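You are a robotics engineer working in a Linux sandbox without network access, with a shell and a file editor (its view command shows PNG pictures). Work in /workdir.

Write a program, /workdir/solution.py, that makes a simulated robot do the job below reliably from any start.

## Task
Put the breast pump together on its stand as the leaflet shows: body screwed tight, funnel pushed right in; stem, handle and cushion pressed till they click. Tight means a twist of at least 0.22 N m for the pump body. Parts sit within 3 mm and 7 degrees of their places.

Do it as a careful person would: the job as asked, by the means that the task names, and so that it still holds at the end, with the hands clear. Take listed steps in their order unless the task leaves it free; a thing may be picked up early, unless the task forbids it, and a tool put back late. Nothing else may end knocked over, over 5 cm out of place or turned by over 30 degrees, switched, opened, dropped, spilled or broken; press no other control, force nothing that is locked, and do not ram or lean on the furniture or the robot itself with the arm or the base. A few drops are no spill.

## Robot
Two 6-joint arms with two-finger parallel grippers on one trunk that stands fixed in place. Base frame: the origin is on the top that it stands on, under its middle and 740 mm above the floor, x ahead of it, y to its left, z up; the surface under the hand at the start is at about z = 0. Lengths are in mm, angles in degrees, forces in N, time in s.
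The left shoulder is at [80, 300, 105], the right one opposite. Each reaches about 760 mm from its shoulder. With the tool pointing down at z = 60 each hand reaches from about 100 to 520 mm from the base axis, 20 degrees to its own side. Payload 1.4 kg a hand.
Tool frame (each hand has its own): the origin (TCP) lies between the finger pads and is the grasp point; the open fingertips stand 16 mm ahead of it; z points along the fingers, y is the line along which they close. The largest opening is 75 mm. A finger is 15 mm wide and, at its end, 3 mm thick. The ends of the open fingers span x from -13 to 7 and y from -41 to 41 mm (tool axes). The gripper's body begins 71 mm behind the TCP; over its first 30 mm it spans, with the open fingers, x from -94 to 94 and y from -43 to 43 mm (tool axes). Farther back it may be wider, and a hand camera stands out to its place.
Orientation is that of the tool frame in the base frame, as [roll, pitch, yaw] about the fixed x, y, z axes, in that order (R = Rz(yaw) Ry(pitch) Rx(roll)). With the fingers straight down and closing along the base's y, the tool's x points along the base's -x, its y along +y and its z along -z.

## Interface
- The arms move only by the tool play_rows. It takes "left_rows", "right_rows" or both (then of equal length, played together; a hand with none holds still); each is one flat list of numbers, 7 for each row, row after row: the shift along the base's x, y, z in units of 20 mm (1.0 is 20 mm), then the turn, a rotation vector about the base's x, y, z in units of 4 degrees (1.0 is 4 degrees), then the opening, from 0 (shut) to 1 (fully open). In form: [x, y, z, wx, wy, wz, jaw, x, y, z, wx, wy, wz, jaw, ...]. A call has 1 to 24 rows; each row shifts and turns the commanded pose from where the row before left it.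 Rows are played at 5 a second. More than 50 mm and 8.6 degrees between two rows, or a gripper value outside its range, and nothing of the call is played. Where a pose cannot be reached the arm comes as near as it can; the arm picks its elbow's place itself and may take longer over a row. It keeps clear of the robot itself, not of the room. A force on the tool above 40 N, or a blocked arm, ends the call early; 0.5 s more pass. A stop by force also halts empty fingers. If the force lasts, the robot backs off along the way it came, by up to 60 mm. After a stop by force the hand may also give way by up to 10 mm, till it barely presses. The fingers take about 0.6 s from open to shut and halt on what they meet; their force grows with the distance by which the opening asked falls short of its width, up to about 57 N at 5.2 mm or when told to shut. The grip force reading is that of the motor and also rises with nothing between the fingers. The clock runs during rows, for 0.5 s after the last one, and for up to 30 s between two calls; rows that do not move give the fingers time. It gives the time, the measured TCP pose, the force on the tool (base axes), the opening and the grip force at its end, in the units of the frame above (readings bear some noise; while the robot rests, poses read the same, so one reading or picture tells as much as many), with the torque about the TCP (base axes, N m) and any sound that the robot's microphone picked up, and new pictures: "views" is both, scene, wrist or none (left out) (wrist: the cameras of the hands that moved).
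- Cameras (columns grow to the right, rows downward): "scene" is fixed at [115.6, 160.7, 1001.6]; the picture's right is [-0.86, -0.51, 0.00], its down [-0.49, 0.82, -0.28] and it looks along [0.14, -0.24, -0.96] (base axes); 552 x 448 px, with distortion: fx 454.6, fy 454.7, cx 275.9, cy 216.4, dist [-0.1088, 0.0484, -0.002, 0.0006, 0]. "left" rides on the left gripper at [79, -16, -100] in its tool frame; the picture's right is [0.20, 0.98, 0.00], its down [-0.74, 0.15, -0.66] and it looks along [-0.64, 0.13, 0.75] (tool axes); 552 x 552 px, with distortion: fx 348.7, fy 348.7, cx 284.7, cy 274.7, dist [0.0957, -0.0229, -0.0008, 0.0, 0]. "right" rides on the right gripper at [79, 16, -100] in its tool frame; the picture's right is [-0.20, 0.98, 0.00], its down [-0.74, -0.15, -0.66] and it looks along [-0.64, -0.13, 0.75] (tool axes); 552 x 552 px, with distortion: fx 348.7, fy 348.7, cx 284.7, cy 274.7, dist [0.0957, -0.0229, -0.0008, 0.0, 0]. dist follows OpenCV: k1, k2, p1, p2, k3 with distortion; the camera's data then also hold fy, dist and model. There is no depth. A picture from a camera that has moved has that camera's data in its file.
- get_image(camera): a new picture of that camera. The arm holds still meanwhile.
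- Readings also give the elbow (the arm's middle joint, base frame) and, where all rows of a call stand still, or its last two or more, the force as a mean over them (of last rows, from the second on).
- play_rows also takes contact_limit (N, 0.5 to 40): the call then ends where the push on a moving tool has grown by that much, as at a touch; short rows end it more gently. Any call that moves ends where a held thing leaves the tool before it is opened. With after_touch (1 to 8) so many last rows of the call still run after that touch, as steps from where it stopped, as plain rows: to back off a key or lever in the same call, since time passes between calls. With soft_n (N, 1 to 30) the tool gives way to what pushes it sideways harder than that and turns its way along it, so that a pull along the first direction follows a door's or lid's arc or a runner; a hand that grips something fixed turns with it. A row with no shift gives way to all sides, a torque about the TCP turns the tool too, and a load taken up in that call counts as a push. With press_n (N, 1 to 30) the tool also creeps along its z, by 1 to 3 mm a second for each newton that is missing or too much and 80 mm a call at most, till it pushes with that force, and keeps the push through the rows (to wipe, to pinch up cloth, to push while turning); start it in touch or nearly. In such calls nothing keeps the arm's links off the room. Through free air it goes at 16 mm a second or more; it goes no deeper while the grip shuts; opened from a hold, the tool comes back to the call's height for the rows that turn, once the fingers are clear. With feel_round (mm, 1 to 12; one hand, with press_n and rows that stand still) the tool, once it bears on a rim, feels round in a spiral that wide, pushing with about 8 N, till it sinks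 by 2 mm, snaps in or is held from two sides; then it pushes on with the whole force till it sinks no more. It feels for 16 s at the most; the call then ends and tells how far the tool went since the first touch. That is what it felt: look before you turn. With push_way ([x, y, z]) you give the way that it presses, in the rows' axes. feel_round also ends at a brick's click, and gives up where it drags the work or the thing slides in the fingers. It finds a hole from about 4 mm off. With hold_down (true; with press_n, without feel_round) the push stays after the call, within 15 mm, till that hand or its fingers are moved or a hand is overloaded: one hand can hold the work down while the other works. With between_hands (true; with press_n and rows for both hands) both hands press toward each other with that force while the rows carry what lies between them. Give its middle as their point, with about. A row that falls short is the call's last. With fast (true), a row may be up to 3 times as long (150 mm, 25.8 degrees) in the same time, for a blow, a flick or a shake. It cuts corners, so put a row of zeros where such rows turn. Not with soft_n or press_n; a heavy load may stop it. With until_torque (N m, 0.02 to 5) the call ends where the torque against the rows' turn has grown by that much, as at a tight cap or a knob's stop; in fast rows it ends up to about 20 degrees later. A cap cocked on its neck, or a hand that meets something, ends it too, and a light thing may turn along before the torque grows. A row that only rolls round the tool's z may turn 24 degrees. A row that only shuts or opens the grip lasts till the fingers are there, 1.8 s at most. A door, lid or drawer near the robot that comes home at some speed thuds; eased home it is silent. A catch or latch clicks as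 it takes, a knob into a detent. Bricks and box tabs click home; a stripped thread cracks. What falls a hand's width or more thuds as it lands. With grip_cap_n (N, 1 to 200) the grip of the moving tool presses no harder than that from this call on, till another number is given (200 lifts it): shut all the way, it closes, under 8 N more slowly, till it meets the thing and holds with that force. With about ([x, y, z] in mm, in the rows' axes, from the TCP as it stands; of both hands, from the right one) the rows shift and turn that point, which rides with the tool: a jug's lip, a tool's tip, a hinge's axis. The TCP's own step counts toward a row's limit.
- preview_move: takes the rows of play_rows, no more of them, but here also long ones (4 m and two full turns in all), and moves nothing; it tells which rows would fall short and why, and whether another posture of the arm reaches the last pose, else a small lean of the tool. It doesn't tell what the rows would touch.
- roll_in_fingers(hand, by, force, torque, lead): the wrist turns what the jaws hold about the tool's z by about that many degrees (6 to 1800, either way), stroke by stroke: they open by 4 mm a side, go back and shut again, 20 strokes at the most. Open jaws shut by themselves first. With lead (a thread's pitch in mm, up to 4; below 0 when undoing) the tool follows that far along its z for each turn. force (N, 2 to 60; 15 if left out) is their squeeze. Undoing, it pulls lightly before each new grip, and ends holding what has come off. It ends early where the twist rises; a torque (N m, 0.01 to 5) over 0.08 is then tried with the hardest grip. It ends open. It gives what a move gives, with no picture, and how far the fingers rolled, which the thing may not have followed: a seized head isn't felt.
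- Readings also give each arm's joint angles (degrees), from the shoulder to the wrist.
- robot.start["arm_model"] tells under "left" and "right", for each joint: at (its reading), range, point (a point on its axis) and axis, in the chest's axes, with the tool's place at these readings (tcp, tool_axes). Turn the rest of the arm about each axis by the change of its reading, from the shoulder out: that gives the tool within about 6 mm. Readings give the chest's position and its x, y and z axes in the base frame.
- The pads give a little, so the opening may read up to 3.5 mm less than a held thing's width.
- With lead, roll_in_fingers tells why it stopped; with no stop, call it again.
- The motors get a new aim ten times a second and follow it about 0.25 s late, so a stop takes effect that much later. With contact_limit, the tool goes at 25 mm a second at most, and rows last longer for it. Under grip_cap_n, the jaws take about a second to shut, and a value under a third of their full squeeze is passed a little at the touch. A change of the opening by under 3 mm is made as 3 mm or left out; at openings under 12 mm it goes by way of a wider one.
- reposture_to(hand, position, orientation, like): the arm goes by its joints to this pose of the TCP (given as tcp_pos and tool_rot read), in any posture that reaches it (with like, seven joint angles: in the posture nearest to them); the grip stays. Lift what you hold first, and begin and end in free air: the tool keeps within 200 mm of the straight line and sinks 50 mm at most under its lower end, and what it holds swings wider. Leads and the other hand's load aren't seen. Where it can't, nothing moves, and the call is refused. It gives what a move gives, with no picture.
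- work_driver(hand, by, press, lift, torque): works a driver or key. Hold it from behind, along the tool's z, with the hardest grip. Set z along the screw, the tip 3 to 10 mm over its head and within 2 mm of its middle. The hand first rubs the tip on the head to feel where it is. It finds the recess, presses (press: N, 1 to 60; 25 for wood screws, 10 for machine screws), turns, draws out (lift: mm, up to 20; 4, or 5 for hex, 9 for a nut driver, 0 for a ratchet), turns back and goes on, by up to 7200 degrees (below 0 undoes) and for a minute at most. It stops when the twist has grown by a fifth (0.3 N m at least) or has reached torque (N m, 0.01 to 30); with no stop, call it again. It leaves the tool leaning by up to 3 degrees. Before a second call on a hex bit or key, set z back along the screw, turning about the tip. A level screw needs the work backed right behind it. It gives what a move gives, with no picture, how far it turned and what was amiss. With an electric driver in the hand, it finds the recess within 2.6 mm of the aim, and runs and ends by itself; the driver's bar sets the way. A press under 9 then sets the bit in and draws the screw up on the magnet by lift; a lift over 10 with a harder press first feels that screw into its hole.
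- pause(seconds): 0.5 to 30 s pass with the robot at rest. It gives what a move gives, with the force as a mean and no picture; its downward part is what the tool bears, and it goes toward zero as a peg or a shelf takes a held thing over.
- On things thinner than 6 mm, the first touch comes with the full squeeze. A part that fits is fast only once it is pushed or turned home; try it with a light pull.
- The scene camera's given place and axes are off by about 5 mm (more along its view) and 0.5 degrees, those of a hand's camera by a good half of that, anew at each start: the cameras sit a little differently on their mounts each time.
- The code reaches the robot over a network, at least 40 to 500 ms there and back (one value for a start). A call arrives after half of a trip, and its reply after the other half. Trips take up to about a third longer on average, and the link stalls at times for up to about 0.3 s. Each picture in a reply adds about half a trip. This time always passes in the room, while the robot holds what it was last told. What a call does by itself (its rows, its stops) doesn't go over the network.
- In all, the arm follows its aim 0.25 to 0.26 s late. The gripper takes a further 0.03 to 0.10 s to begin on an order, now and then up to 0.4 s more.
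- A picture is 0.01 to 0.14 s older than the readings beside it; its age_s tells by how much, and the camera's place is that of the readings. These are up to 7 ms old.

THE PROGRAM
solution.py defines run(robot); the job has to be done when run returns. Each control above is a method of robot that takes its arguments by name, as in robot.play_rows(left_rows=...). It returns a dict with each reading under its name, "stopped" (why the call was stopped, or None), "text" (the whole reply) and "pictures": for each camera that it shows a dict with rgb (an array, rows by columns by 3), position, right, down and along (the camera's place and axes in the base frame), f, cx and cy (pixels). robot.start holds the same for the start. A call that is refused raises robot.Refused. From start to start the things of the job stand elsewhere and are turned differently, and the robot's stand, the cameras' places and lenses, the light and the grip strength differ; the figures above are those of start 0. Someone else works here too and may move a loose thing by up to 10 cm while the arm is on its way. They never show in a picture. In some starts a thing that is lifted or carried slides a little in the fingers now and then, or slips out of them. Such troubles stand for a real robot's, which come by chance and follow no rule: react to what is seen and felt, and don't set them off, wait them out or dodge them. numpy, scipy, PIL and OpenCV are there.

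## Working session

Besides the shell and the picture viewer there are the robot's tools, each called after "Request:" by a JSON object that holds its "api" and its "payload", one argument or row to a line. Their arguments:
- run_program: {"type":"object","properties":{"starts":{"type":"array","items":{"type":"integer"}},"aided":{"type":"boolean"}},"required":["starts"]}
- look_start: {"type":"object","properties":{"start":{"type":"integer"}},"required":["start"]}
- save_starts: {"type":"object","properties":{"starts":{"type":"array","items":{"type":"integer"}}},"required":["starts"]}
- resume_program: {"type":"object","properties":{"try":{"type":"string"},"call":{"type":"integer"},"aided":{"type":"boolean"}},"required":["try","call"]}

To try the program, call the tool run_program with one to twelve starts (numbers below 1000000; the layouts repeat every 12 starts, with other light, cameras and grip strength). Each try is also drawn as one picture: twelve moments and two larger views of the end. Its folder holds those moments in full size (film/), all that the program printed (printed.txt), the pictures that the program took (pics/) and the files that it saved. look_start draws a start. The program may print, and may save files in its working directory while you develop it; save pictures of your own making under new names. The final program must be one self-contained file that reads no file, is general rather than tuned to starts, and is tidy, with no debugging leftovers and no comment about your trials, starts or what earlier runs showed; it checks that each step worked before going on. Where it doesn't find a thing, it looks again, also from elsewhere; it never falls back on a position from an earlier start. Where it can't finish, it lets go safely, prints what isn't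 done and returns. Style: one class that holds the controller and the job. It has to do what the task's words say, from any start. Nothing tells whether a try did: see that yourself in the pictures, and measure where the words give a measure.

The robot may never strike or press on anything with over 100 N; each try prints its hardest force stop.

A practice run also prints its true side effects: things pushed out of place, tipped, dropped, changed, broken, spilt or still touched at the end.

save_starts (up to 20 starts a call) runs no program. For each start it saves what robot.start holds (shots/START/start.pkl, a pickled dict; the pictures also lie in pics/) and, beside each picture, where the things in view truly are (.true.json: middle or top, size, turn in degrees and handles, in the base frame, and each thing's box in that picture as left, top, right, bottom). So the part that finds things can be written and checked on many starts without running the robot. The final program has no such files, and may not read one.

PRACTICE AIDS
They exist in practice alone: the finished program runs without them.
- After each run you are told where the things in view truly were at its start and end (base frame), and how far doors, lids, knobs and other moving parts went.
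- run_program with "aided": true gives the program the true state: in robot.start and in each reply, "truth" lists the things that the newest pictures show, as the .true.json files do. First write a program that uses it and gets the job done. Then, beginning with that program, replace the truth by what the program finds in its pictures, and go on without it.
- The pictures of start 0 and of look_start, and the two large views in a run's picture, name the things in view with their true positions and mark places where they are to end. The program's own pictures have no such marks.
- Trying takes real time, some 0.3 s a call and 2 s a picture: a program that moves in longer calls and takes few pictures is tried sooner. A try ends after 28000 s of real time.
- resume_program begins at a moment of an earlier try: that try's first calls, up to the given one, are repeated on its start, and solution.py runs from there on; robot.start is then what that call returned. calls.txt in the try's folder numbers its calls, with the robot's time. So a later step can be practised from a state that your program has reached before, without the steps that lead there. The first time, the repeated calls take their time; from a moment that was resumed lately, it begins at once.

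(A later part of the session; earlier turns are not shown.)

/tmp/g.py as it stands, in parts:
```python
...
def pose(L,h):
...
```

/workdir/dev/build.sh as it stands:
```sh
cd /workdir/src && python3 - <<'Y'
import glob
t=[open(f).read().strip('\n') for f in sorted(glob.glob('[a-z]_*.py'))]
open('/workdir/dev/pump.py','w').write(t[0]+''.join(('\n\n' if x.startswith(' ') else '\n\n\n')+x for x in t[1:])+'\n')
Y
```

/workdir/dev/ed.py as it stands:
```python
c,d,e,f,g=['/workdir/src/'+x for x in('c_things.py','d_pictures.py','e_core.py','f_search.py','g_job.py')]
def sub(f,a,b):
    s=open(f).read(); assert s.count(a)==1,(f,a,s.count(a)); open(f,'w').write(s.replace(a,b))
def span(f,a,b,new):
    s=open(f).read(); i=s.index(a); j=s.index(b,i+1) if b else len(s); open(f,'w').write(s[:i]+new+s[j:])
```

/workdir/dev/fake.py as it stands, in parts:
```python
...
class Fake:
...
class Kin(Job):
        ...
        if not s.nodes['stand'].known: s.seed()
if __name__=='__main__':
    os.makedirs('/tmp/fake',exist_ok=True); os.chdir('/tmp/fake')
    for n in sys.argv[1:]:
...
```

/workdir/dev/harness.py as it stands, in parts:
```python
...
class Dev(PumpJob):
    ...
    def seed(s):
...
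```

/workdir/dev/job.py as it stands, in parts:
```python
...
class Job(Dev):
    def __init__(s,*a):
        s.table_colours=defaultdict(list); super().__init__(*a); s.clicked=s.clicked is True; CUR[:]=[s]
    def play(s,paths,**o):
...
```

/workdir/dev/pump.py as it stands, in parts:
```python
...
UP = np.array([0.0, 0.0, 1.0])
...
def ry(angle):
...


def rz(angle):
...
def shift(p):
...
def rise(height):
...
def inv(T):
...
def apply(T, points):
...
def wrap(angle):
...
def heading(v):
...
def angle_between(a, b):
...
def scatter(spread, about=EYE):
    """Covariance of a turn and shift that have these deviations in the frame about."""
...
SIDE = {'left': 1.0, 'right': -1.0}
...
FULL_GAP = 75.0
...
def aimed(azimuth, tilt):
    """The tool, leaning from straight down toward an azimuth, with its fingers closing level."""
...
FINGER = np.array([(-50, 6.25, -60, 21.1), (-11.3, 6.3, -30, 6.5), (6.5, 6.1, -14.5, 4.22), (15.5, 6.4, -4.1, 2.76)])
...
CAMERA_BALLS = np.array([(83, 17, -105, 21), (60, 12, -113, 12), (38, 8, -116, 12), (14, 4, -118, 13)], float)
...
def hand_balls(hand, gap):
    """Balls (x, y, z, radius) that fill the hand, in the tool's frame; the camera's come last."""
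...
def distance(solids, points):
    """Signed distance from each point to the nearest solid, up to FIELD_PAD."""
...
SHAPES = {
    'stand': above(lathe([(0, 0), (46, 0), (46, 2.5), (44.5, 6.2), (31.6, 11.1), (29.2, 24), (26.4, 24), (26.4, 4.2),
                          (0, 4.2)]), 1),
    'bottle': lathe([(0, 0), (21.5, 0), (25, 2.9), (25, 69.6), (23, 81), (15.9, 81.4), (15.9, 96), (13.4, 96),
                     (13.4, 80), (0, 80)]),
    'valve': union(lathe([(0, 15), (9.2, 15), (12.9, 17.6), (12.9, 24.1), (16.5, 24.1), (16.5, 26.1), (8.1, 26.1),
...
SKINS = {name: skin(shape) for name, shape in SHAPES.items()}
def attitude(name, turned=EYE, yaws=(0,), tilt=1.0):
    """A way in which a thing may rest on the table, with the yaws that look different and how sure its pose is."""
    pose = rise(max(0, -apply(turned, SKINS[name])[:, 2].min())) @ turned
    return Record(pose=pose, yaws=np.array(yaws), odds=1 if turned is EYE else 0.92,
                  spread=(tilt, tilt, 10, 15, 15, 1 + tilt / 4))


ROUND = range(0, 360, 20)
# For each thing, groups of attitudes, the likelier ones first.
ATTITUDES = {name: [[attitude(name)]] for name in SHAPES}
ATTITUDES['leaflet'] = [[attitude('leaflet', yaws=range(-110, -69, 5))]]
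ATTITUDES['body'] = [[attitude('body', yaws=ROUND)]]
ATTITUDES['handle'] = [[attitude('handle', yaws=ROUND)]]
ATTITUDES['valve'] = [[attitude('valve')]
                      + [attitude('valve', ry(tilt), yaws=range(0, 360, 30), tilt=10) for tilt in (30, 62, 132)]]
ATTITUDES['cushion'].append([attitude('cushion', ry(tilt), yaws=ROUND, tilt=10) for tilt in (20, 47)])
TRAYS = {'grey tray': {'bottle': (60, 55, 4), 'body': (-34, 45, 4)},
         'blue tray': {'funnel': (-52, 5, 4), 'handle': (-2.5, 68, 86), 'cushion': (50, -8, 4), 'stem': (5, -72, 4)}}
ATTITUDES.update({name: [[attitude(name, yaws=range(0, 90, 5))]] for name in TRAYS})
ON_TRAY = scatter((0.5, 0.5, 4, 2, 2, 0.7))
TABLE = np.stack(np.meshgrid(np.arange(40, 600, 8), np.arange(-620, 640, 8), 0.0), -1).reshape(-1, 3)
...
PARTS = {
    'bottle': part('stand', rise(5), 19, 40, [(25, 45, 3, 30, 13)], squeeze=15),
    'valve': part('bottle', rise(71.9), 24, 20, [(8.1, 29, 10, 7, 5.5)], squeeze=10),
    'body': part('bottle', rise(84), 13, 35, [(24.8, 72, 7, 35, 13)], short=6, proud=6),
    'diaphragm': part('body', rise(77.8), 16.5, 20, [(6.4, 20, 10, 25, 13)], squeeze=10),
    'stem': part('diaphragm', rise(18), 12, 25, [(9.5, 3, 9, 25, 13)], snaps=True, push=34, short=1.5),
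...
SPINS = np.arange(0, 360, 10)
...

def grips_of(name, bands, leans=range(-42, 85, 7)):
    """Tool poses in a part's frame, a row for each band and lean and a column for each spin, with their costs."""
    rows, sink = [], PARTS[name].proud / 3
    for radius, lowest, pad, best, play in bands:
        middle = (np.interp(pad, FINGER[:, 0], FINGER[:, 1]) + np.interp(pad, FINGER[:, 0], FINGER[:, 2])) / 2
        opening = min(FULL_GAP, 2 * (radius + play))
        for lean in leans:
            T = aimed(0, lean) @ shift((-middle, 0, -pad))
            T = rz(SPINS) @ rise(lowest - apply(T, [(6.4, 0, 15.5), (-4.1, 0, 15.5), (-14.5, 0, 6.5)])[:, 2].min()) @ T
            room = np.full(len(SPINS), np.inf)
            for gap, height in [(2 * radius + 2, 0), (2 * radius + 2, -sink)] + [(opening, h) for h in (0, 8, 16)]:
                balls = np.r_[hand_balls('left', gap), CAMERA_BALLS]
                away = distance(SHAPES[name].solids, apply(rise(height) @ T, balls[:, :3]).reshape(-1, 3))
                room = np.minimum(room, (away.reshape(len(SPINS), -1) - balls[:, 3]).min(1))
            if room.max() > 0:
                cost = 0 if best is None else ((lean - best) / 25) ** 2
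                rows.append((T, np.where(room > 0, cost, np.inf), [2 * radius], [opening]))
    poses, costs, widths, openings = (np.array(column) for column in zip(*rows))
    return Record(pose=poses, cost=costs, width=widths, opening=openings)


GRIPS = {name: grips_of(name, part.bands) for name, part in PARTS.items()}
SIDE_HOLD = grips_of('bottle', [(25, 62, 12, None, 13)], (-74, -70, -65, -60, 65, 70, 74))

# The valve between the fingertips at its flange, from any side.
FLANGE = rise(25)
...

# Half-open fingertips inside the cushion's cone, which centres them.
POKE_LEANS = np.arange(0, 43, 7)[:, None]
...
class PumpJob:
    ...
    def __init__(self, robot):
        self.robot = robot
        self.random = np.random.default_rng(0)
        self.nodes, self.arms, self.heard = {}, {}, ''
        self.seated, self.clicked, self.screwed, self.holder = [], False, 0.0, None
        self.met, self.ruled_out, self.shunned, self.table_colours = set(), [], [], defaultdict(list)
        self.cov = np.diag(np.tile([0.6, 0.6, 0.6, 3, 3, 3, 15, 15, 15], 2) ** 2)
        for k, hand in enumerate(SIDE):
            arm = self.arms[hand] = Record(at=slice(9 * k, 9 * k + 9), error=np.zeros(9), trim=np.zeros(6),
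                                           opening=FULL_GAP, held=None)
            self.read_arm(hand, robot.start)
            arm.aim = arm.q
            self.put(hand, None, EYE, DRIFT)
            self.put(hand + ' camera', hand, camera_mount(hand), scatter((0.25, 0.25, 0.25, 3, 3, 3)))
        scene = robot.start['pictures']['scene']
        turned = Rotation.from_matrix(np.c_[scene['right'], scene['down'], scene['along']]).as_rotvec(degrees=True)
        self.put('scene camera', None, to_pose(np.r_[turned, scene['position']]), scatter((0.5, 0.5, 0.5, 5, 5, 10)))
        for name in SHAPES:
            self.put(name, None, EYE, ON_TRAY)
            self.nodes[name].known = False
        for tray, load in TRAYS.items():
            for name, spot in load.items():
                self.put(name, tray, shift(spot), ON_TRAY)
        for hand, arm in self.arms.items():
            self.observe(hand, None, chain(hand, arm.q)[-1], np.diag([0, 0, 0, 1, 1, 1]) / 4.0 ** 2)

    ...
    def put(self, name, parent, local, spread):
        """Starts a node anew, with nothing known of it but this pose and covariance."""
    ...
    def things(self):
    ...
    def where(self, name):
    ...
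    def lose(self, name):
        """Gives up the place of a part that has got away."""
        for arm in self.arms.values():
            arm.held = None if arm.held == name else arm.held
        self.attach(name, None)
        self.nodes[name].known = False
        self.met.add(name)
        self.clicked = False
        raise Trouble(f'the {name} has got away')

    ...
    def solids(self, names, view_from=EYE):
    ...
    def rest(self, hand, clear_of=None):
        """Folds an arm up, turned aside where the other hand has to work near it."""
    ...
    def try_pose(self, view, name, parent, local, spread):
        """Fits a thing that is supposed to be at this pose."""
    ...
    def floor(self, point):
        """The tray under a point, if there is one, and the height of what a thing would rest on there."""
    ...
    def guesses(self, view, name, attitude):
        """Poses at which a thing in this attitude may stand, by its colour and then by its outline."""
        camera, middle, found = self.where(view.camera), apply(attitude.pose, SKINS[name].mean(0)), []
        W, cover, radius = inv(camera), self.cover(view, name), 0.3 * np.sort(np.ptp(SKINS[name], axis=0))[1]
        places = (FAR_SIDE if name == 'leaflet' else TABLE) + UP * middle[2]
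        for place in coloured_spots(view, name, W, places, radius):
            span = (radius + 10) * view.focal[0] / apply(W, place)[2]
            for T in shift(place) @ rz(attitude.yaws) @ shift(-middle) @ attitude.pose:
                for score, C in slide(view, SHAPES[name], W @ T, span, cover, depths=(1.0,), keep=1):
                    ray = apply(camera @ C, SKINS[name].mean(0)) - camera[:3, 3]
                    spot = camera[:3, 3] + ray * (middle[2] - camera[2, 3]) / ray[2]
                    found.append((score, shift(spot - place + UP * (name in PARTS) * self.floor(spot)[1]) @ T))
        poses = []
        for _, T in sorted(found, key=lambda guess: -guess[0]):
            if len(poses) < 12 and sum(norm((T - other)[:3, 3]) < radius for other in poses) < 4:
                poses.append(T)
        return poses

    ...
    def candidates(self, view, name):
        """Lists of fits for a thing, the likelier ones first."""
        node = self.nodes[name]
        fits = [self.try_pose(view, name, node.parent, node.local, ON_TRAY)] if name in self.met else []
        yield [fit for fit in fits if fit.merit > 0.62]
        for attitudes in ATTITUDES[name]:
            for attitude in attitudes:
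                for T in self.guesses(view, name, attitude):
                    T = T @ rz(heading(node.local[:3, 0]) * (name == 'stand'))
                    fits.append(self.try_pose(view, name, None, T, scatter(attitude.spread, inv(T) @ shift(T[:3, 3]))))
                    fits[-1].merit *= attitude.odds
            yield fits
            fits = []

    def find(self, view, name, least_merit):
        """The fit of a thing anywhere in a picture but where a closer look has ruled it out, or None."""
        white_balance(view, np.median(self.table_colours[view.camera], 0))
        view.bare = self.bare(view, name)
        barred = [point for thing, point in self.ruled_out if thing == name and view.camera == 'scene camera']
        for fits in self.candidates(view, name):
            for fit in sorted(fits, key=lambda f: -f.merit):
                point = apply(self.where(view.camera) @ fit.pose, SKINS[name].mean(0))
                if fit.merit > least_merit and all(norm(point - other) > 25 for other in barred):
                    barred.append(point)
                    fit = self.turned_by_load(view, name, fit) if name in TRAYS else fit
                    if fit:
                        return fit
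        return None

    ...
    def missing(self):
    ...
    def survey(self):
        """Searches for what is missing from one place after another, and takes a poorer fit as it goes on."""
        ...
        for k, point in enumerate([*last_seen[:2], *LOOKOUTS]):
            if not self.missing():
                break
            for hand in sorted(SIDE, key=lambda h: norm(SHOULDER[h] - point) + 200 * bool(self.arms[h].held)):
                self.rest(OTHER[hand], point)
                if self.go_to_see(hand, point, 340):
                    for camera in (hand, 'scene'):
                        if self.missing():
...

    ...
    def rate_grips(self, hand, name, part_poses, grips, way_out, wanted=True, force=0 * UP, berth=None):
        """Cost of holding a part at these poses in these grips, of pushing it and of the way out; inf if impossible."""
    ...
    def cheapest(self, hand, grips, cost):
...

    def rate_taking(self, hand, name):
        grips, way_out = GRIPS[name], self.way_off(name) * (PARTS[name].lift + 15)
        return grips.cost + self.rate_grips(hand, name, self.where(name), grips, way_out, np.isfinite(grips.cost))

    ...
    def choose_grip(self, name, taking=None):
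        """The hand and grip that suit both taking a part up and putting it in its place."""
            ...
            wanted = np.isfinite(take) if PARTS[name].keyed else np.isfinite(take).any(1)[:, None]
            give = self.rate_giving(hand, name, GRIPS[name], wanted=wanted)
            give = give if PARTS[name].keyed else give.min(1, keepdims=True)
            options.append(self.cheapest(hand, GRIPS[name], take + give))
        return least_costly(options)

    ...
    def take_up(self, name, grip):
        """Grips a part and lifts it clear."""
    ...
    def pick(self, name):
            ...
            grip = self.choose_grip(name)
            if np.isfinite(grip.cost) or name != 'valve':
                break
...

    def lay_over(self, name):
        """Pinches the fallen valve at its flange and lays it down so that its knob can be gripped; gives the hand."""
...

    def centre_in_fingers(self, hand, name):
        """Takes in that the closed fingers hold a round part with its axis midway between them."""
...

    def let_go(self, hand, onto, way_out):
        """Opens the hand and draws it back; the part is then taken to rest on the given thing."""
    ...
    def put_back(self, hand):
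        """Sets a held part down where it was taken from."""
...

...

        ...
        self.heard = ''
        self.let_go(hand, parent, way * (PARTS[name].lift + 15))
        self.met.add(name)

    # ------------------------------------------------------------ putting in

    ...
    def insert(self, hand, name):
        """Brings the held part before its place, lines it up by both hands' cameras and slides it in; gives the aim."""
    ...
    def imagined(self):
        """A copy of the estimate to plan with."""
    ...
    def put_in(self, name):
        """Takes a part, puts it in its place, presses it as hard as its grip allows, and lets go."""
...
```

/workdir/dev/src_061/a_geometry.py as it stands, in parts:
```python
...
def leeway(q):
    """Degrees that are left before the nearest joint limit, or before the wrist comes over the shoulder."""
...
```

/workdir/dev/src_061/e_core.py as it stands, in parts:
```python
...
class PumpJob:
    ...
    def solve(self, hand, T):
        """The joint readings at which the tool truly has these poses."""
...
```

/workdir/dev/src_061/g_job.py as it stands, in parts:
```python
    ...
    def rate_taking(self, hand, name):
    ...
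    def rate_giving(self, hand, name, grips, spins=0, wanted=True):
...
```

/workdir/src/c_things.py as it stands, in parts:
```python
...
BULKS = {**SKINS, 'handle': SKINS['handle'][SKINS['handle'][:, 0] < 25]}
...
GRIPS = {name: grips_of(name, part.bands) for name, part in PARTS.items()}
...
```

```bash
cd /workdir; python3 - <<'E'
import sys; sys.path.insert(0,'dev')
from ed import *
span(c,"ROUND = range(0, 360, 20)","TRAYS = {",'''ROUND = range(0, 360, 20)
LOPSIDED = ('body', 'handle')
UPRIGHT = {name: attitude(name, yaws=ROUND if name in LOPSIDED else (0,)) for name in SHAPES}
UPRIGHT['leaflet'] = attitude('leaflet', yaws=range(-110, -69, 5))
# The tilts, and for lopsided parts the spins, at which a part comes to rest when it has fallen.
RESTS = {'bottle': [(90, 0)], 'valve': [(30, 0), (62, 0), (132, 0)], 'body': [(88, 103), (88, -103), (84, 0), (180, 0)],
         'diaphragm': [(74, 0), (143, 0)], 'stem': [(90, 0)], 'funnel': [(74, 0), (180, 0)],
         'handle': [(43, 180), (92, 74), (92, -74), (119, 0), (157, 0)], 'cushion': [(20, 0), (47, 0), (180, 0)]}
FALLEN = {name: [attitude(name, ry(tilt) @ rz(spin), ROUND if np.ptp(SKINS[name]) > 60 else range(0, 360, 30), 10)
                 for tilt, spin in rests] for name, rests in RESTS.items()}
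''')
sub(c,"ATTITUDES.update({name: [[attitude(name, yaws=range(0, 90, 5))]] for name in TRAYS})","UPRIGHT.update({name: attitude(name, yaws=range(0, 90, 5)) for name in TRAYS})")
span(c,"def grips_of(","GRIPS = ",'''def grips_of(name, bands, leans=range(-42, 85, 7), pinch=False):
    """Tool poses in a part's frame, a row for each band and lean and a column for each spin, with their costs.

    A grip comes down along the part's axis; a pinch comes along the fingers and has the band's height in its middle.
    """
    rows, sink = [], PARTS[name].proud / 3
    for radius, lowest, pad, best, play in bands:
        middle = (np.interp(pad, FINGER[:, 0], FINGER[:, 1]) + np.interp(pad, FINGER[:, 0], FINGER[:, 2])) / 2
        opening = min(FULL_GAP, 2 * (radius + play))
        for lean in leans:
            T = aimed(0, lean) @ shift((-middle, 0, -pad))
            tip = 0 if pinch else apply(T, [(6.4, 0, 15.5), (-4.1, 0, 15.5), (-14.5, 0, 6.5)])[:, 2].min()
            T = rz(SPINS) @ rise(lowest - tip) @ T
            room = np.full(len(SPINS), np.inf)
            for gap, back in [(2 * radius + 2, 0), (2 * radius + 2, -sink)] + [(opening, h) for h in (0, 8, 16)]:
                balls = np.r_[hand_balls('left', gap), CAMERA_BALLS]
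                centres = apply(T @ rise(-back) if pinch else rise(back) @ T, balls[:, :3])
                away = distance(SHAPES[name].solids, centres.reshape(-1, 3))
                room = np.minimum(room, (away.reshape(len(SPINS), -1) - balls[:, 3]).min(1))
            if room.max() > 0:
                cost = 0 if best is None else ((lean - best) / 25) ** 2
                rows.append((T, np.where(room > 0, cost, np.inf), [2 * radius], [opening]))
    poses, costs, widths, openings = (np.array(column) for column in zip(*rows))
    return Record(pose=poses, cost=costs, width=widths, opening=openings)


''')
span(c,"# The valve between the fingertips","# Half-open fingertips",'''# The radius and height at which a fallen part can be pinched from any side.
WAISTS = {'bottle': (25, 45), 'valve': (16.5, 25), 'body': (24.8, 81), 'diaphragm': (20.5, 17.5), 'stem': (9.5, 9),
          'handle': (24.5, 6), 'funnel': (29.8, 68.5), 'cushion': (29.5, 25)}

''')
sub(e,"        self.met, self.ruled_out, self.shunned, self.table_colours = set(), [], [], defaultdict(list)\n",
"        self.met, self.toppled, self.ruled_out, self.shunned = set(), {'valve'}, [], []\n        self.table_colours = defaultdict(list)\n")
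sub(e,"        self.met.add(name)\n        self.clicked = False","        self.met.add(name)\n        self.toppled.add(name)\n        self.clicked = False")
span(f,"        for attitudes in ATTITUDES[name]:","    def find(",'''        others = self.solids([thing for thing in self.things() if thing not in (name, *TRAYS)])
        for attitude in [UPRIGHT[name], *(FALLEN[name] if name in self.toppled else ())]:
            for T in self.guesses(view, name, attitude):
                T = T @ rz(heading(node.local[:3, 0]) * (name == 'stand'))
                if name not in self.toppled or np.mean(distance(others, apply(T, SKINS[name])) < -1) < 0.15:
                    fits.append(self.try_pose(view, name, None, T, scatter(attitude.spread, inv(T) @ shift(T[:3, 3]))))
                    fits[-1].merit *= attitude.odds
        yield fits

''')
sub(f,"apply(attitude.pose, SKINS[name].mean(0)), []","apply(attitude.pose, BULKS[name].mean(0)), []")
sub(f,"0.3 * np.sort(np.ptp(SKINS[name], axis=0))[1]","0.3 * np.sort(np.ptp(BULKS[name], axis=0))[1]")
sub(f,"ray = apply(camera @ C, SKINS[name].mean(0))","ray = apply(camera @ C, BULKS[name].mean(0))")
sub(f,"            if not self.missing():\n                break\n","            if not self.missing():\n                break\n            if k > 3:\n                self.toppled.update(set(self.missing()) & set(PARTS))\n")
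sub(g,"if np.isfinite(grip.cost) or name != 'valve':","if np.isfinite(grip.cost) or name not in self.toppled:")
span(g,"    def lay_over(","    def centre_in_fingers(",'''    def open_spot(self, name):
        """A place on the bare table near a part, with room all round."""
        spots = TABLE[(np.abs(TABLE[:, :2] - (260, 0)) < (70, 480)).all(1)]
        others = np.concatenate([apply(self.where(thing), SKINS[thing]) for thing in self.things() if thing != name])
        room = cdist(spots[:, :2], others[:, :2]).min(1) * [self.floor(spot)[0] is None for spot in spots]
        return spots[(room.clip(max=100) - 0.1 * norm(spots - self.middle(name), axis=1)).argmax()]

    def lay_over(self, name):
        """Pinches a fallen part and lays it down so that it can be gripped for its place; gives the hand."""
        pinches = grips_of(name, [(*WAISTS[name], 10, None, 7)], range(-175, 180, 5), pinch=True)
        T, spot, options = self.where(name), self.open_spot(name), []
        level = np.abs((T @ pinches.pose)[..., 2, 1]) < (0.6 if name in LOPSIDED else 0.08)
        taking = {hand: self.rate_grips(hand, name, T, pinches, 35 * UP, level & np.isfinite(pinches.cost))
                  for hand in SIDE}
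        sides = [(tilt, spin) for tilt, spin in RESTS[name] if 40 < tilt < 100]
        for (tilt, spin), yaw, excess in product(sides, range(0, 360, 30), (0, 18, 36)):
            lying = attitude(name, rz(yaw) @ ry(tilt + excess) @ rz(spin)).pose
            lying = shift(spot - apply(lying, UP * WAISTS[name][1]) * (1, 1, 0)) @ lying
            if not excess:
                plan = self.imagined()
                plan.put(name, None, lying, ON_TRAY)
                later = min(plan.choose_grip(name).cost, 100 + tilt)
            for hand, spins in product(SIDE, [0 * SPINS] if name in LOPSIDED else [-SPINS, 180 - SPINS]):
                cost = taking[hand] + later + excess / 20
                cost += self.rate_grips(hand, name, lying @ rz(spins), pinches, 35 * UP, np.isfinite(cost))
                options.append((self.cheapest(hand, pinches, cost), lying @ rz(spins[cost.min(0).argmin()])))
        grip, lying = min(options, key=lambda option: option[0].cost)
        self.take_up(name, grip)
        self.arms[grip.hand].source = None, lying, UP
        self.put_back(grip.hand)
        return grip.hand

''')
sub(g,"        self.let_go(hand, parent, way * (PARTS[name].lift + 15))\n        self.met.add(name)\n","        self.let_go(hand, parent, way * (PARTS[name].lift + 15))\n        self.met.add(name)\n        self.toppled.add(name)\n")
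sub('/workdir/dev/job.py',"s.table_colours=defaultdict(list); super()","s.table_colours=defaultdict(list); s.toppled={'valve'}; super()")
E
sh dev/build.sh; awk 'length>120' dev/pump.py; grep -n "ATTITUDES\|FLANGE\|PINCH" dev/pump.py
cat > dev/fallen.py <<'E'
# offline: can a fallen part be picked (directly or after laying over)?
from fake import *
name=sys.argv[1]; rng=np.random.default_rng(int(sys.argv[2])); N=int(sys.argv[3])
os.makedirs('/tmp/fake',exist_ok=True); os.chdir('/tmp/fake')
order=list(PARTS)
for k in range(N):
  for tilt,spin in RESTS[name]:
    n=rng.integers(12); r=Fake(n); s=r.job=Kin(r); s.out=open(f'/tmp/fake/f_{name}.txt','a',buffering=1); s.width={}; s.seed()
    for p,t in ((p,t) for t,l in TRAYS.items() for p in l):
        if p not in s.truth: s.put(p,t,shift(TRAYS[t][p]),ON_TRAY)
    home=s.middle(name) if s.nodes[name].known else np.array([250,0,0])
    for p in order[:order.index(name)]:
        s.put(p,PARTS[p].on,PARTS[p].seat,ON_TRAY); s.seated.append(p)
        if p=='body': s.nodes[p].local=s.nodes[p].local@rz(60-heading(s.where(p)[:3,0]))
    while 1:
        spot=(home+(s.middle('stand')-home)*rng.uniform())*(1,1,0)+np.r_[rng.normal(size=2)*40,0]; spot[2]=s.floor(spot)[1]
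        T=attitude(name,rz(rng.uniform(0,360))@ry(tilt)@rz(spin)).pose; T=shift(spot-apply(T,SKINS[name].mean(0))*(1,1,0))@T
        if distance(s.solids([t for t in s.things() if t!=name]),apply(T,SKINS[name])+UP*1.5).min()>0: break
    s.put(name,None,T,ON_TRAY); s.toppled.add(name); lays=[]
    def lay(name,lo=s.lay_over):
        h=lo(name); T=s.where(name); t=angle_between(T[:3,2],UP); sp=wrap(180-heading(T[2,:3]))
        t2,s2=min([x for x in RESTS[name] if 40<x[0]<100],key=lambda x:abs(x[0]+15-t)+abs(wrap(x[1]-sp))*(name in LOPSIDED))
        A=attitude(name,rz(heading(T[:3,2]))@ry(t2)@rz(s2)).pose; s.put(name,None,shift((T[:3,3]-A[:3,3])*(1,1,0))@A,ON_TRAY); lays.append((round(t),t2)); return h
    s.lay_over=lay; t0=time.process_time()
    try: s.rest('left'); s.rest('right'); s.put_in(name); res='ok'
    except Trouble as e: res=str(e)
    print(name,(tilt,spin),'layout',n,spot.round(),lays,res,f'{time.process_time()-t0:.0f}s',flush=True)
E
cd dev; (for p in bottle valve body diaphragm; do python3 fallen.py $p 0 3; done > /tmp/fa.txt 2>&1 &  for p in stem handle funnel cushion; do python3 fallen.py $p 0 3; done > /tmp/fb.txt 2>&1; wait); grep -v ^trouble /tmp/fa.txt /tmp/fb.txt -h
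```

```text
bottle (90, 0) layout 10 [449. 235.   0.] [] ok 1s
bottle (90, 0) layout 7 [274. 370.   4.] [] ok 1s
bottle (90, 0) layout 9 [345.  49.   0.] [] ok 0s
valve (30, 0) layout 10 [360. 297.   0.] [] ok 1s
valve (62, 0) layout 7 [315. 230.   0.] [] ok 1s
valve (132, 0) layout 6 [271. 159.   0.] [] there is no way to grip the valve 4s
valve (30, 0) layout 11 [354. 200.   0.] [] ok 1s
valve (62, 0) layout 0 [411.  42.   0.] [] ok 0s
valve (132, 0) layout 3 [157.  63.   0.] [(80, 62)] ok 6s
valve (30, 0) layout 4 [252. 297.   0.] [] ok 1s
valve (62, 0) layout 3 [242.  66.   0.] [] ok 1s
valve (132, 0) layout 9 [363.  57.   0.] [(62, 62)] ok 5s
body (88, 103) layout 10 [415. 403.   4.] [] there is no way to grip the body 4s
body (88, -103) layout 7 [320. 247.   0.] [] there is no way to grip the body 4s
body (84, 0) layout 6 [275. 269.   0.] [] ok 1s
body (180, 0) layout 11 [400. 289.   0.] [(124, 88)] there is no way to grip the body 8s
body (88, 103) layout 10 [400. 366.   4.] [] there is no way to grip the body 4s
body (88, -103) layout 6 [278. 466.   4.] [] there is no way to grip the body 4s
body (84, 0) layout 7 [276. 455.   4.] [] ok 0s
body (180, 0) layout 6 [211. 412.   4.] [(102, 84)] ok 5s
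body (88, 103) layout 4 [324. 400.   4.] [] there is no way to grip the body 4s
body (88, -103) layout 5 [414.  26.   0.] [] there is no way to grip the body 4s
body (84, 0) layout 8 [415. 175.   4.] [] ok 0s
body (180, 0) layout 11 [414. 284.   0.] [] there is no way to grip the body 4s
diaphragm (74, 0) layout 10 [283.  43.   0.] [] ok 1s
diaphragm (143, 0) layout 7 [103.   9.   0.] [(74, 74)] ok 4s
diaphragm (74, 0) layout 0 [ 370. -133.    0.] [] ok 1s
diaphragm (143, 0) layout 6 [238. 136.   0.] [(74, 74)] ok 5s
diaphragm (74, 0) layout 10 [239.  42.   0.] [] ok 1s
diaphragm (143, 0) layout 6 [131. 141.   0.] [(92, 74)] ok 5s
stem (90, 0) layout 10 [359.  82.   0.] [(90, 90), (90, 90), (90, 90)] there is no way to grip the stem 9s
stem (90, 0) layout 7 [ 165. -104.    4.] [(108, 90), (90, 90), (90, 90)] there is no way to grip the stem 8s
stem (90, 0) layout 9 [ 280. -125.    0.] [] there is no way to grip the stem 3s
handle (43, 180) layout 10 [423.  78.   0.] [(43, 43)] ok 6s
handle (92, 74) layout 7 [244.  51.   0.] [(92, 92)] ok 6s
handle (92, -74) layout 6 [349.  92.   0.] [] there is no way to grip the handle 5s
handle (119, 0) layout 8 [ 480. -225.    0.] [] ok 0s
handle (157, 0) layout 4 [343.  11.   0.] [(110, 92)] ok 7s
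handle (43, 180) layout 9 [ 311. -109.    0.] [] there is no way to grip the handle 5s
handle (92, 74) layout 1 [ 367. -130.    0.] [] there is no way to grip the handle 5s
handle (92, -74) layout 11 [327.  87.   0.] [(92, 92)] ok 5s
handle (119, 0) layout 9 [ 319. -120.    0.] [(110, 92)] ok 7s
handle (157, 0) layout 4 [328.  10.   0.] [(92, 92)] ok 7s
handle (43, 180) layout 9 [ 365. -180.    4.] [(43, 43)] ok 6s
handle (92, 74) layout 1 [ 370. -210.    0.] [] ok 1s
handle (92, -74) layout 8 [ 345. -274.    4.] [] there is no way to grip the handle 5s
handle (119, 0) layout 2 [ 366. -158.    0.] [(110, 92)] ok 6s
handle (157, 0) layout 6 [254. 106.   0.] [(110, 92)] ok 7s
funnel (74, 0) layout 10 [307. -89.   4.] [] there is no way to grip the handle 1s
funnel (180, 0) layout 7 [279.  93.   0.] [] there is no way to grip the funnel 4s
funnel (74, 0) layout 0 [ 396. -185.    0.] [] ok 1s
funnel (180, 0) layout 1 [ 402. -105.    0.] [] there is no way to grip the funnel 4s
funnel (74, 0) layout 8 [406. -82.   0.] [] ok 1s
funnel (180, 0) layout 7 [261. -10.   0.] [] there is no way to grip the funnel 4s
cushion (20, 0) layout 10 [ 294. -188.    4.] [] ok 1s
cushion (47, 0) layout 7 [272.  46.   0.] [] ok 1s
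cushion (180, 0) layout 0 [ 377. -158.    0.] [] there is no way to grip the cushion 5s
cushion (20, 0) layout 1 [ 401. -112.    0.] [] ok 2s
cushion (47, 0) layout 8 [ 344. -286.    4.] [] ok 1s
cushion (180, 0) layout 7 [329.  89.   0.] [] there is no way to grip the cushion 6s
cushion (20, 0) layout 3 [ 254. -153.    0.] [] ok 2s
cushion (47, 0) layout 2 [ 357. -245.    4.] [] ok 1s
cushion (180, 0) layout 6 [378. 134.   0.] [] there is no way to grip the cushion 5s
```

```bash
cd /workdir/dev; cat > fallen2.py <<'E'
from fake import *
os.chdir('/tmp/fake'); order=list(PARTS)
def setup(name,n):
    r=Fake(n); s=r.job=Kin(r); s.out=open('/dev/null','w'); s.width={}; s.seed()
    for p,t in ((p,t) for t,l in TRAYS.items() for p in l):
        if p not in s.truth: s.put(p,t,shift(TRAYS[t][p]),ON_TRAY)
    for p in order[:order.index(name)]:
        s.put(p,PARTS[p].on,PARTS[p].seat,ON_TRAY); s.seated.append(p)
        if p=='body': s.nodes[p].local=s.nodes[p].local@rz(60-heading(s.where(p)[:3,0]))
    s.rest('left'); s.rest('right'); return s
def lay(s,name,tilt,spin,yaw,spot):
    T=attitude(name,rz(yaw)@ry(tilt)@rz(spin)).pose; s.put(name,None,shift(spot-apply(T,BULKS[name].mean(0))*(1,1,0))@T,ON_TRAY)
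if __name__=='__main__':
  for name in sys.argv[1:]:
    s=setup(name,10); G=GRIPS[name]; leans=angle_between(G.pose[:,0,:3,2],-UP).round()*np.sign(G.pose[:,0,0,2])
    print(name,'give',sorted({int(l) for h in SIDE for l in leans[np.isfinite(s.rate_giving(h,name,G,wanted=np.isfinite(G.cost))).any(1)]}))
    for tilt,spin in RESTS[name]:
        tk=set(); ok=''
        for yaw in range(0,360,30):
            lay(s,name,tilt,spin,yaw,np.array([260,100,0.])); tk|={int(l) for h in SIDE for l in leans[np.isfinite(s.rate_taking(h,name)).any(1)]}; ok+='.x'[int(np.isfinite(s.choose_grip(name).cost))]
        print('  ',(tilt,spin),ok,'take',sorted(tk))
E
python3 fallen2.py bottle valve body diaphragm stem handle funnel cushion; python3 rests.py; grep -n -A12 "^FINGER" ../src/*.py | head -50
```

```text
bottle give [-42, -35, -28, -21, -14, -7, 0, 7, 14, 21, 28, 35, 42, 49, 56, 63]
   (90, 0) xxxxxxxxx.xx take [-42, 49, 56, 63, 70, 77, 84]
valve give [-42, -35, -28, -21, -14, -7, 7, 14, 21, 28, 35, 42, 49, 56, 63, 70, 77, 84]
   (30, 0) xxxxxxxxxxxx take [-42, -35, -28, -21, -14, -7, 0, 7, 14, 21, 28, 35, 42, 49, 56, 63, 70, 77, 84]
   (62, 0) xxxxxxxxxxxx take [-42, -35, -28, -21, -14, -7, 0, 7, 14, 21, 28, 35, 42, 49, 56, 63, 70, 77, 84]
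   (132, 0) ............ take []
body give [-42, -35, -28, -21, 14, 21, 28, 35, 42, 49, 56, 63, 70, 77, 84]
   (88, 103) ............ take []
   (88, -103) ............ take []
   (84, 0) xxxxxxxxxxxx take [-42, -35, -28, 35, 42, 49, 56, 63, 70, 77, 84]
   (180, 0) ............ take []
diaphragm give [-42, -35, -28, 21, 28, 35, 42, 49, 56, 63, 70, 77, 84]
   (74, 0) xxxxxxxxxxxx take [-42, -35, -28, -21, -14, 28, 35, 42, 49, 56, 63, 70, 77, 84]
   (143, 0) ............ take []
stem give [-42, -35, -28, 21, 28, 35, 42, 49, 56, 63, 70, 77, 84]
   (90, 0) ............ take []
handle give [-42, -35, -28, 21, 28, 35, 42, 49, 56, 63, 70, 77, 84]
   (43, 180) ......xxxxxx take [-42, -35, -28, -21, -14, -7, 0, 7, 14, 21, 28, 35, 42, 49, 56, 63, 70, 77, 84]
   (92, 74) x......xxxxx take [63, 70, 77, 84]
   (92, -74) ...xxxx..... take [63, 70, 77, 84]
   (119, 0) x.x.xxxx..xx take [70, 77, 84]
   (157, 0) ............ take []
funnel give [-42, -35, -28, -21, -14, -7, 0, 7, 14, 21, 28, 35, 42, 49, 56, 63, 70, 77, 84]
   (74, 0) xxxxxxxxxxxx take [-42, -35, -28, -21, 28, 35, 42, 49, 56, 63, 70, 77, 84]
   (180, 0) ............ take []
cushion give [-42, -35, -28, -21, -14, -7, 0, 7, 14, 21, 28, 35, 42, 49, 56, 63, 70, 77, 84]
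   (20, 0) xxxxxxxxxxxx take [-42, -35, -28, -21, -14, -7, 0, 7, 14, 21, 28, 35, 42, 49, 56, 63, 70, 77]
   (47, 0) xxxxxxxxxxxx take [-42, -35, -28, -21, -14, -7, 0, 7, 14, 21, 28, 35, 42, 49, 56, 63, 70, 77, 84]
   (180, 0) ............ take []
bottle [ 0.1  0.  45.7] [('92%', 90, 0), ('6%', 0, 0), ('2%', 180, 0)]
valve [-0.  -0.  21.3] [('65%', 62, 0), ('30%', 131, 0), ('4%', 180, 0)]
body [-5.6 -0.1 51.9] [('43%', 88, -103), ('43%', 88, 103), ('4%', 84, 0), ('4%', 180, 86), ('2%', 0, -134), ('2%', 125, 180)]
diaphragm [-0.1 -0.  12.2] [('37%', 74, 0), ('35%', 143, 0), ('28%', 0, 0)]
stem [ 0.1  0.  13.6] [('89%', 90, 0), ('9%', 0, 0), ('2%', 179, 0)]
handle [24.1 -0.2 -5.9] [('34%', 92, 74), ('31%', 92, -74), ('14%', 43, -180), ('12%', 157, 0), ('8%', 119, 0)]
funnel [ 0.  -0.  45.8] [('79%', 74, 0), ('20%', 180, 0)]
cushion [ 0.   0.1 17.5] [('67%', 47, 0), ('28%', 180, 0), ('5%', 0, 0)]
../src/a_geometry.py:202:FINGER = np.array([(-50, 6.25, -60, 21.1), (-11.3, 6.3, -30, 6.5), (6.5, 6.1, -14.5, 4.22), (15.5, 6.4, -4.1, 2.76)])
../src/a_geometry.py-203-
../src/a_geometry.py-204-
../src/a_geometry.py-205-def pad_flare(z):
../src/a_geometry.py-206-    return 0.042 * (16 - z) - 0.15
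../src/a_geometry.py-207-
../src/a_geometry.py-208-
../src/a_geometry.py-209-def finger_balls():
../src/a_geometry.py-210-    balls = []
../src/a_geometry.py-211-    for z in (14.2, 11, 7.5, 4, 0, -4, -8, -12, -17, -23, -30, -39, -50, -60):
../src/a_geometry.py-212-        front, back, thick = (np.interp(z, FINGER[:, 0], FINGER[:, k]) for k in (1, 2, 3))
../src/a_geometry.py-213-        r = thick / 2
../src/a_geometry.py-214-        for x in np.linspace(front - r, back + r, int((front - back - thick) / max(1.5 * r, 3.5)) + 2):
--
../src/a_geometry.py:220:FINGER_BALLS = finger_balls()
../src/a_geometry.py-221-PALM_BALLS = np.array([(x, y, -82, 22) for x in (-70, -42, -14) for y in (-26, 0, 26)] + [(-44, 0, -115, 36)]
../src/a_geometry.py-222-                      + [(-85, y, -70, 10.5) for y in np.linspace(-36, 36, 7)])
../src/a_geometry.py-223-CAMERA_BALLS = np.array([(83, 17, -105, 21), (60, 12, -113, 12), (38, 8, -116, 12), (14, 4, -118, 13)], float)
../src/a_geometry.py-224-LINK_BALLS = {1: [(0, 0, z, 45) for z in np.linspace(0, 264, 6)],
../src/a_geometry.py-225-              2: [(10, 0, 35, 48)] + [(x, 0, 60, 38) for x in np.linspace(50, 245, 6)],
../src/a_geometry.py-226-              3: [(37, 0, 0, 38), (74, 0, 45, 38)],
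../src/a_geometry.py-227-              4: [(0, 0, 0, 38)]}
../src/a_geometry.py-228-
../src/a_geometry.py-229-
../src/a_geometry.py-230-def hand_balls(hand, gap):
../src/a_geometry.py-231-    """Balls (x, y, z, radius) that fill the hand, in the tool's frame; the camera's come last."""
../src/a_geometry.py-232-    finger = FINGER_BALLS + (0, gap / 2, 0, 0)
```

```bash
cd /workdir/dev; python3 - <<'E'
from fallen2 import *
s=setup('stem',10); lay(s,'stem',90,0,0,np.array([260,100,0.])); G=GRIPS['stem']
print(s.where('stem'))
for k in range(len(G.pose)):
  for j in (0,18):
    T=s.where('stem')@G.pose[k,j]; b=hand_balls('left',G.opening[k,0]); z=apply(T,b[:,:3])[:,2]-b[:,3]
    if z.min()>-8: print(k,j,angle_between(G.pose[k,0,:3,2],-UP).round(),G.cost[k,j].round(1),z.min().round(1),b[z.argmin()],leeway(s.solve('left',T)))
E
sed -n '/^def hand_balls/,/^$/p' ../src/a_geometry.py
```

```text
[[  0.    0.    1.  243.2]
 [  0.    1.    0.   99.6]
 [ -1.    0.    0.    6.7]
 [  0.    0.    0.    1. ]]
0 18 42.0 7.2 -3.9 [  4.9 -23.9  14.2   1.5] -37.54932771668899
13 0 49.0 0.9 -6.5 [-87.   33.5 -60.   10. ] 0.9961594501469193
14 0 56.0 1.5 0.1 [-4.1 23.9 14.2  1.5] 7.470570780858139
15 0 63.0 2.3 -0.1 [-4.1 23.9 14.2  1.5] 13.813013818651086
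16 0 70.0 3.2 -0.2 [-4.1 23.9 14.2  1.5] 19.995320269750437
17 0 77.0 4.3 -0.2 [-4.1 23.9 14.2  1.5] 25.992413948563126
18 0 84.0 5.6 -0.1 [-4.1 23.9 14.2  1.5] 31.78262032544869
def hand_balls(hand, gap):
    """Balls (x, y, z, radius) that fill the hand, in the tool's frame; the camera's come last."""
    finger = FINGER_BALLS + (0, gap / 2, 0, 0)
    return np.r_[finger, finger * (1, -1, 1, 1), PALM_BALLS, CAMERA_BALLS * (1, -SIDE[hand], 1, 1)]
```

```bash
cd /workdir/dev; python3 - <<'E'
from fallen2 import *
for n in RESTS:
    print(n,[(t,round(-apply(ry(t)@rz(s),SKINS[n])[:,2].min(),1),round(-apply(ry(t)@rz(s),SHAPES[n].a)[:,2].min(),1)) for t,s in [(0,0)]+RESTS[n]])
print({n:SHAPES[n].a[:,2].min() for n in SHAPES})
E
sed -n '/^def unseen/,/^$/p;/^def with_edges/,/^$/p' ../src/b_shapes.py
```

```text
bottle [(0, np.float64(-0.0), np.float64(-0.0)), (90, np.float64(25.0), np.float64(25.0))]
valve [(0, np.float64(-15.0), np.float64(-15.0)), (30, np.float64(-8.4), np.float64(-8.4)), (62, np.float64(3.1), np.float64(3.3)), (132, np.float64(30.0), np.float64(30.0))]
body [(0, np.float64(-0.0), np.float64(-0.0)), (88, np.float64(22.0), np.float64(22.1)), (88, np.float64(22.1), np.float64(22.1)), (84, np.float64(21.7), np.float64(21.7)), (180, np.float64(94.0), np.float64(94.0))]
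diaphragm [(0, np.float64(-0.0), np.float64(-0.0)), (74, np.float64(15.1), np.float64(15.2)), (143, np.float64(27.1), np.float64(27.1))]
stem [(0, np.float64(-0.0), np.float64(-0.0)), (90, np.float64(6.7), np.float64(9.5))]
funnel [(0, np.float64(-0.0), np.float64(-0.0)), (74, np.float64(10.3), np.float64(10.3)), (180, np.float64(70.0), np.float64(70.0))]
handle [(0, np.float64(81.1), np.float64(80.5)), (43, np.float64(16.9), np.float64(16.7)), (92, np.float64(25.0), np.float64(24.9)), (92, np.float64(25.0), np.float64(24.9)), (119, np.float64(43.5), np.float64(43.5)), (157, np.float64(25.8), np.float64(25.8))]
cushion [(0, np.float64(-0.0), np.float64(-0.0)), (20, np.float64(2.7), np.float64(3.4)), (47, np.float64(7.1), np.float64(7.3)), (180, np.float64(29.0), np.float64(29.0))]
{'stand': np.float64(0.0), 'bottle': np.float64(0.0), 'valve': np.float64(15.0), 'body': np.float64(0.0), 'diaphragm': np.float64(0.0), 'stem': np.float64(0.0), 'handle': np.float64(-80.4539836774297), 'funnel': np.float64(0.0), 'cushion': np.float64(0.0), 'grey tray': np.float64(0.0), 'blue tray': np.float64(0.0), 'leaflet': np.float64(0.0)}
def with_edges(shape, keep):
    return Record(solids=shape.solids, **{key: getattr(shape, key)[keep] for key in EDGE_FIELDS})

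def unseen(shape):
    """A shape that takes up room but has no edges to look for."""
    return with_edges(shape, slice(0))
```

```bash
cd /workdir; python3 - <<'E'
import sys; sys.path.insert(0,'dev')
from ed import *
sub(c,"-apply(turned, SKINS[name])[:, 2].min()","-apply(turned, SHAPES[name].a)[:, 2].min()")
span(c,"# The radius and height at which","# Half-open fingertips",'''# The radius, height and place on the pads at which a fallen part can be pinched from any side.
WAISTS = {'bottle': (25, 45, 3), 'valve': (16.5, 25, 10), 'body': (21.6, 8, 9), 'diaphragm': (20.5, 17.5, 10),
          'stem': (9.5, 9, 9), 'handle': (24.5, 6, 9), 'funnel': (13.2, 38, 9), 'cushion': (29.5, 22.5, 13)}

''')
sub(c,"SIDE_HOLD = ","SKIRT_GRIPS = grips_of('body', [(21.6, 2, 9, 70, 9)])\nSIDE_HOLD = ")
sub(g,"[(*WAISTS[name], 10, None, 7)]","[(*WAISTS[name], None, 7)]")
sub(g,'''    def rate_taking(self, hand, name):
        grips, way_out = GRIPS[name], self.way_off''','''    def grips(self, name):
        """The grips on a part; the port of a body that lies on its side is in the way of the usual ones."""
        return SKIRT_GRIPS if name == 'body' and self.where(name)[2, 2] < 0.5 else GRIPS[name]

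    def rate_taking(self, hand, name):
        grips, way_out = self.grips(name), self.way_off''')
sub(g,"self.rate_giving(hand, name, GRIPS[name], wanted=wanted)","self.rate_giving(hand, name, self.grips(name), wanted=wanted)")
sub(g,"self.cheapest(hand, GRIPS[name], take + give)","self.cheapest(hand, self.grips(name), take + give)")
E
sh dev/build.sh; awk 'length>120' dev/pump.py; cd dev; python3 - <<'E'
from fallen2 import *
for name in ('body','stem'):
  for n in (10,3):
    s=setup(name,n)
    for tilt,spin in RESTS[name]:
        ok=''
        for yaw in range(0,360,30):
            lay(s,name,tilt,spin,yaw,np.array([260,100,0.])); ok+='.x'[int(np.isfinite(s.choose_grip(name).cost))]
        print(name,n,(tilt,spin),ok)
E
(for p in bottle valve body diaphragm; do python3 fallen.py $p 0 3; done > /tmp/fa.txt 2>&1 &  for p in stem handle funnel cushion; do python3 fallen.py $p 0 3; done > /tmp/fb.txt 2>&1; wait); grep -v ^trouble /tmp/fa.txt /tmp/fb.txt -h | grep -v "\[\] ok"
```

```text
body 10 (88, 103) xxxxxxxxxxxx
body 10 (88, -103) xxxxxxxxxxxx
body 10 (84, 0) xxxxxxxxxxxx
body 10 (180, 0) ............
body 3 (88, 103) xxxxxxxxxxxx
body 3 (88, -103) xxxxxxxxxxxx
body 3 (84, 0) xxxxxxxxxxxx
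body 3 (180, 0) ............
stem 10 (90, 0) xxxx.xxxxxxx
stem 3 (90, 0) xxxx.xxxxxxx
valve (132, 0) layout 6 [271. 159.   0.] [] there is no way to grip the valve 4s
valve (132, 0) layout 3 [157.  63.   0.] [(80, 62)] ok 6s
valve (132, 0) layout 9 [363.  57.   0.] [(62, 62)] ok 5s
body (84, 0) layout 6 [275. 269.   0.] [(84, 84)] ok 4s
body (180, 0) layout 11 [400. 289.   0.] [(88, 88)] ok 5s
body (180, 0) layout 6 [211. 412.   4.] [(102, 84)] ok 5s
body (88, -103) layout 5 [414.  26.   0.] [(88, 88)] ok 5s
body (180, 0) layout 11 [414. 284.   0.] [(84, 84)] ok 6s
diaphragm (143, 0) layout 7 [103.   9.   0.] [(74, 74)] ok 4s
diaphragm (143, 0) layout 6 [238. 136.   0.] [(74, 74)] ok 5s
diaphragm (143, 0) layout 6 [131. 141.   0.] [(92, 74)] ok 5s
stem (90, 0) layout 7 [ 165. -104.    4.] [(90, 90)] ok 4s
stem (90, 0) layout 9 [ 280. -125.    0.] [] there is no way to grip the stem 3s
handle (43, 180) layout 10 [423.  78.   0.] [(43, 43)] ok 6s
handle (92, 74) layout 7 [244.  51.   0.] [(92, 92)] ok 6s
handle (92, -74) layout 6 [349.  92.   0.] [] there is no way to grip the handle 5s
handle (157, 0) layout 4 [343.  11.   0.] [(110, 92)] ok 7s
handle (43, 180) layout 9 [ 311. -109.    0.] [] there is no way to grip the handle 6s
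handle (92, 74) layout 1 [ 367. -130.    0.] [] there is no way to grip the handle 5s
handle (92, -74) layout 11 [327.  87.   0.] [(92, 92)] ok 5s
handle (119, 0) layout 9 [ 319. -120.    0.] [(110, 92)] ok 6s
handle (157, 0) layout 4 [328.  10.   0.] [(92, 92)] ok 7s
handle (43, 180) layout 9 [ 365. -180.    4.] [(43, 43)] ok 6s
handle (92, -74) layout 8 [ 345. -274.    4.] [] there is no way to grip the handle 5s
handle (119, 0) layout 2 [ 366. -158.    0.] [(110, 92)] ok 7s
handle (157, 0) layout 6 [254. 106.   0.] [(110, 92)] ok 7s
funnel (74, 0) layout 10 [307. -89.   4.] [] there is no way to grip the handle 1s
funnel (180, 0) layout 7 [279.  93.   0.] [(92, 74)] ok 6s
funnel (180, 0) layout 1 [ 402. -105.    0.] [(92, 74)] ok 5s
funnel (180, 0) layout 7 [261. -10.   0.] [(92, 74)] ok 6s
cushion (180, 0) layout 0 [ 377. -158.    0.] [] there is no way to grip the cushion 5s
cushion (180, 0) layout 7 [329.  89.   0.] [] there is no way to grip the cushion 7s
cushion (180, 0) layout 6 [378. 134.   0.] [] there is no way to grip the cushion 6s
```

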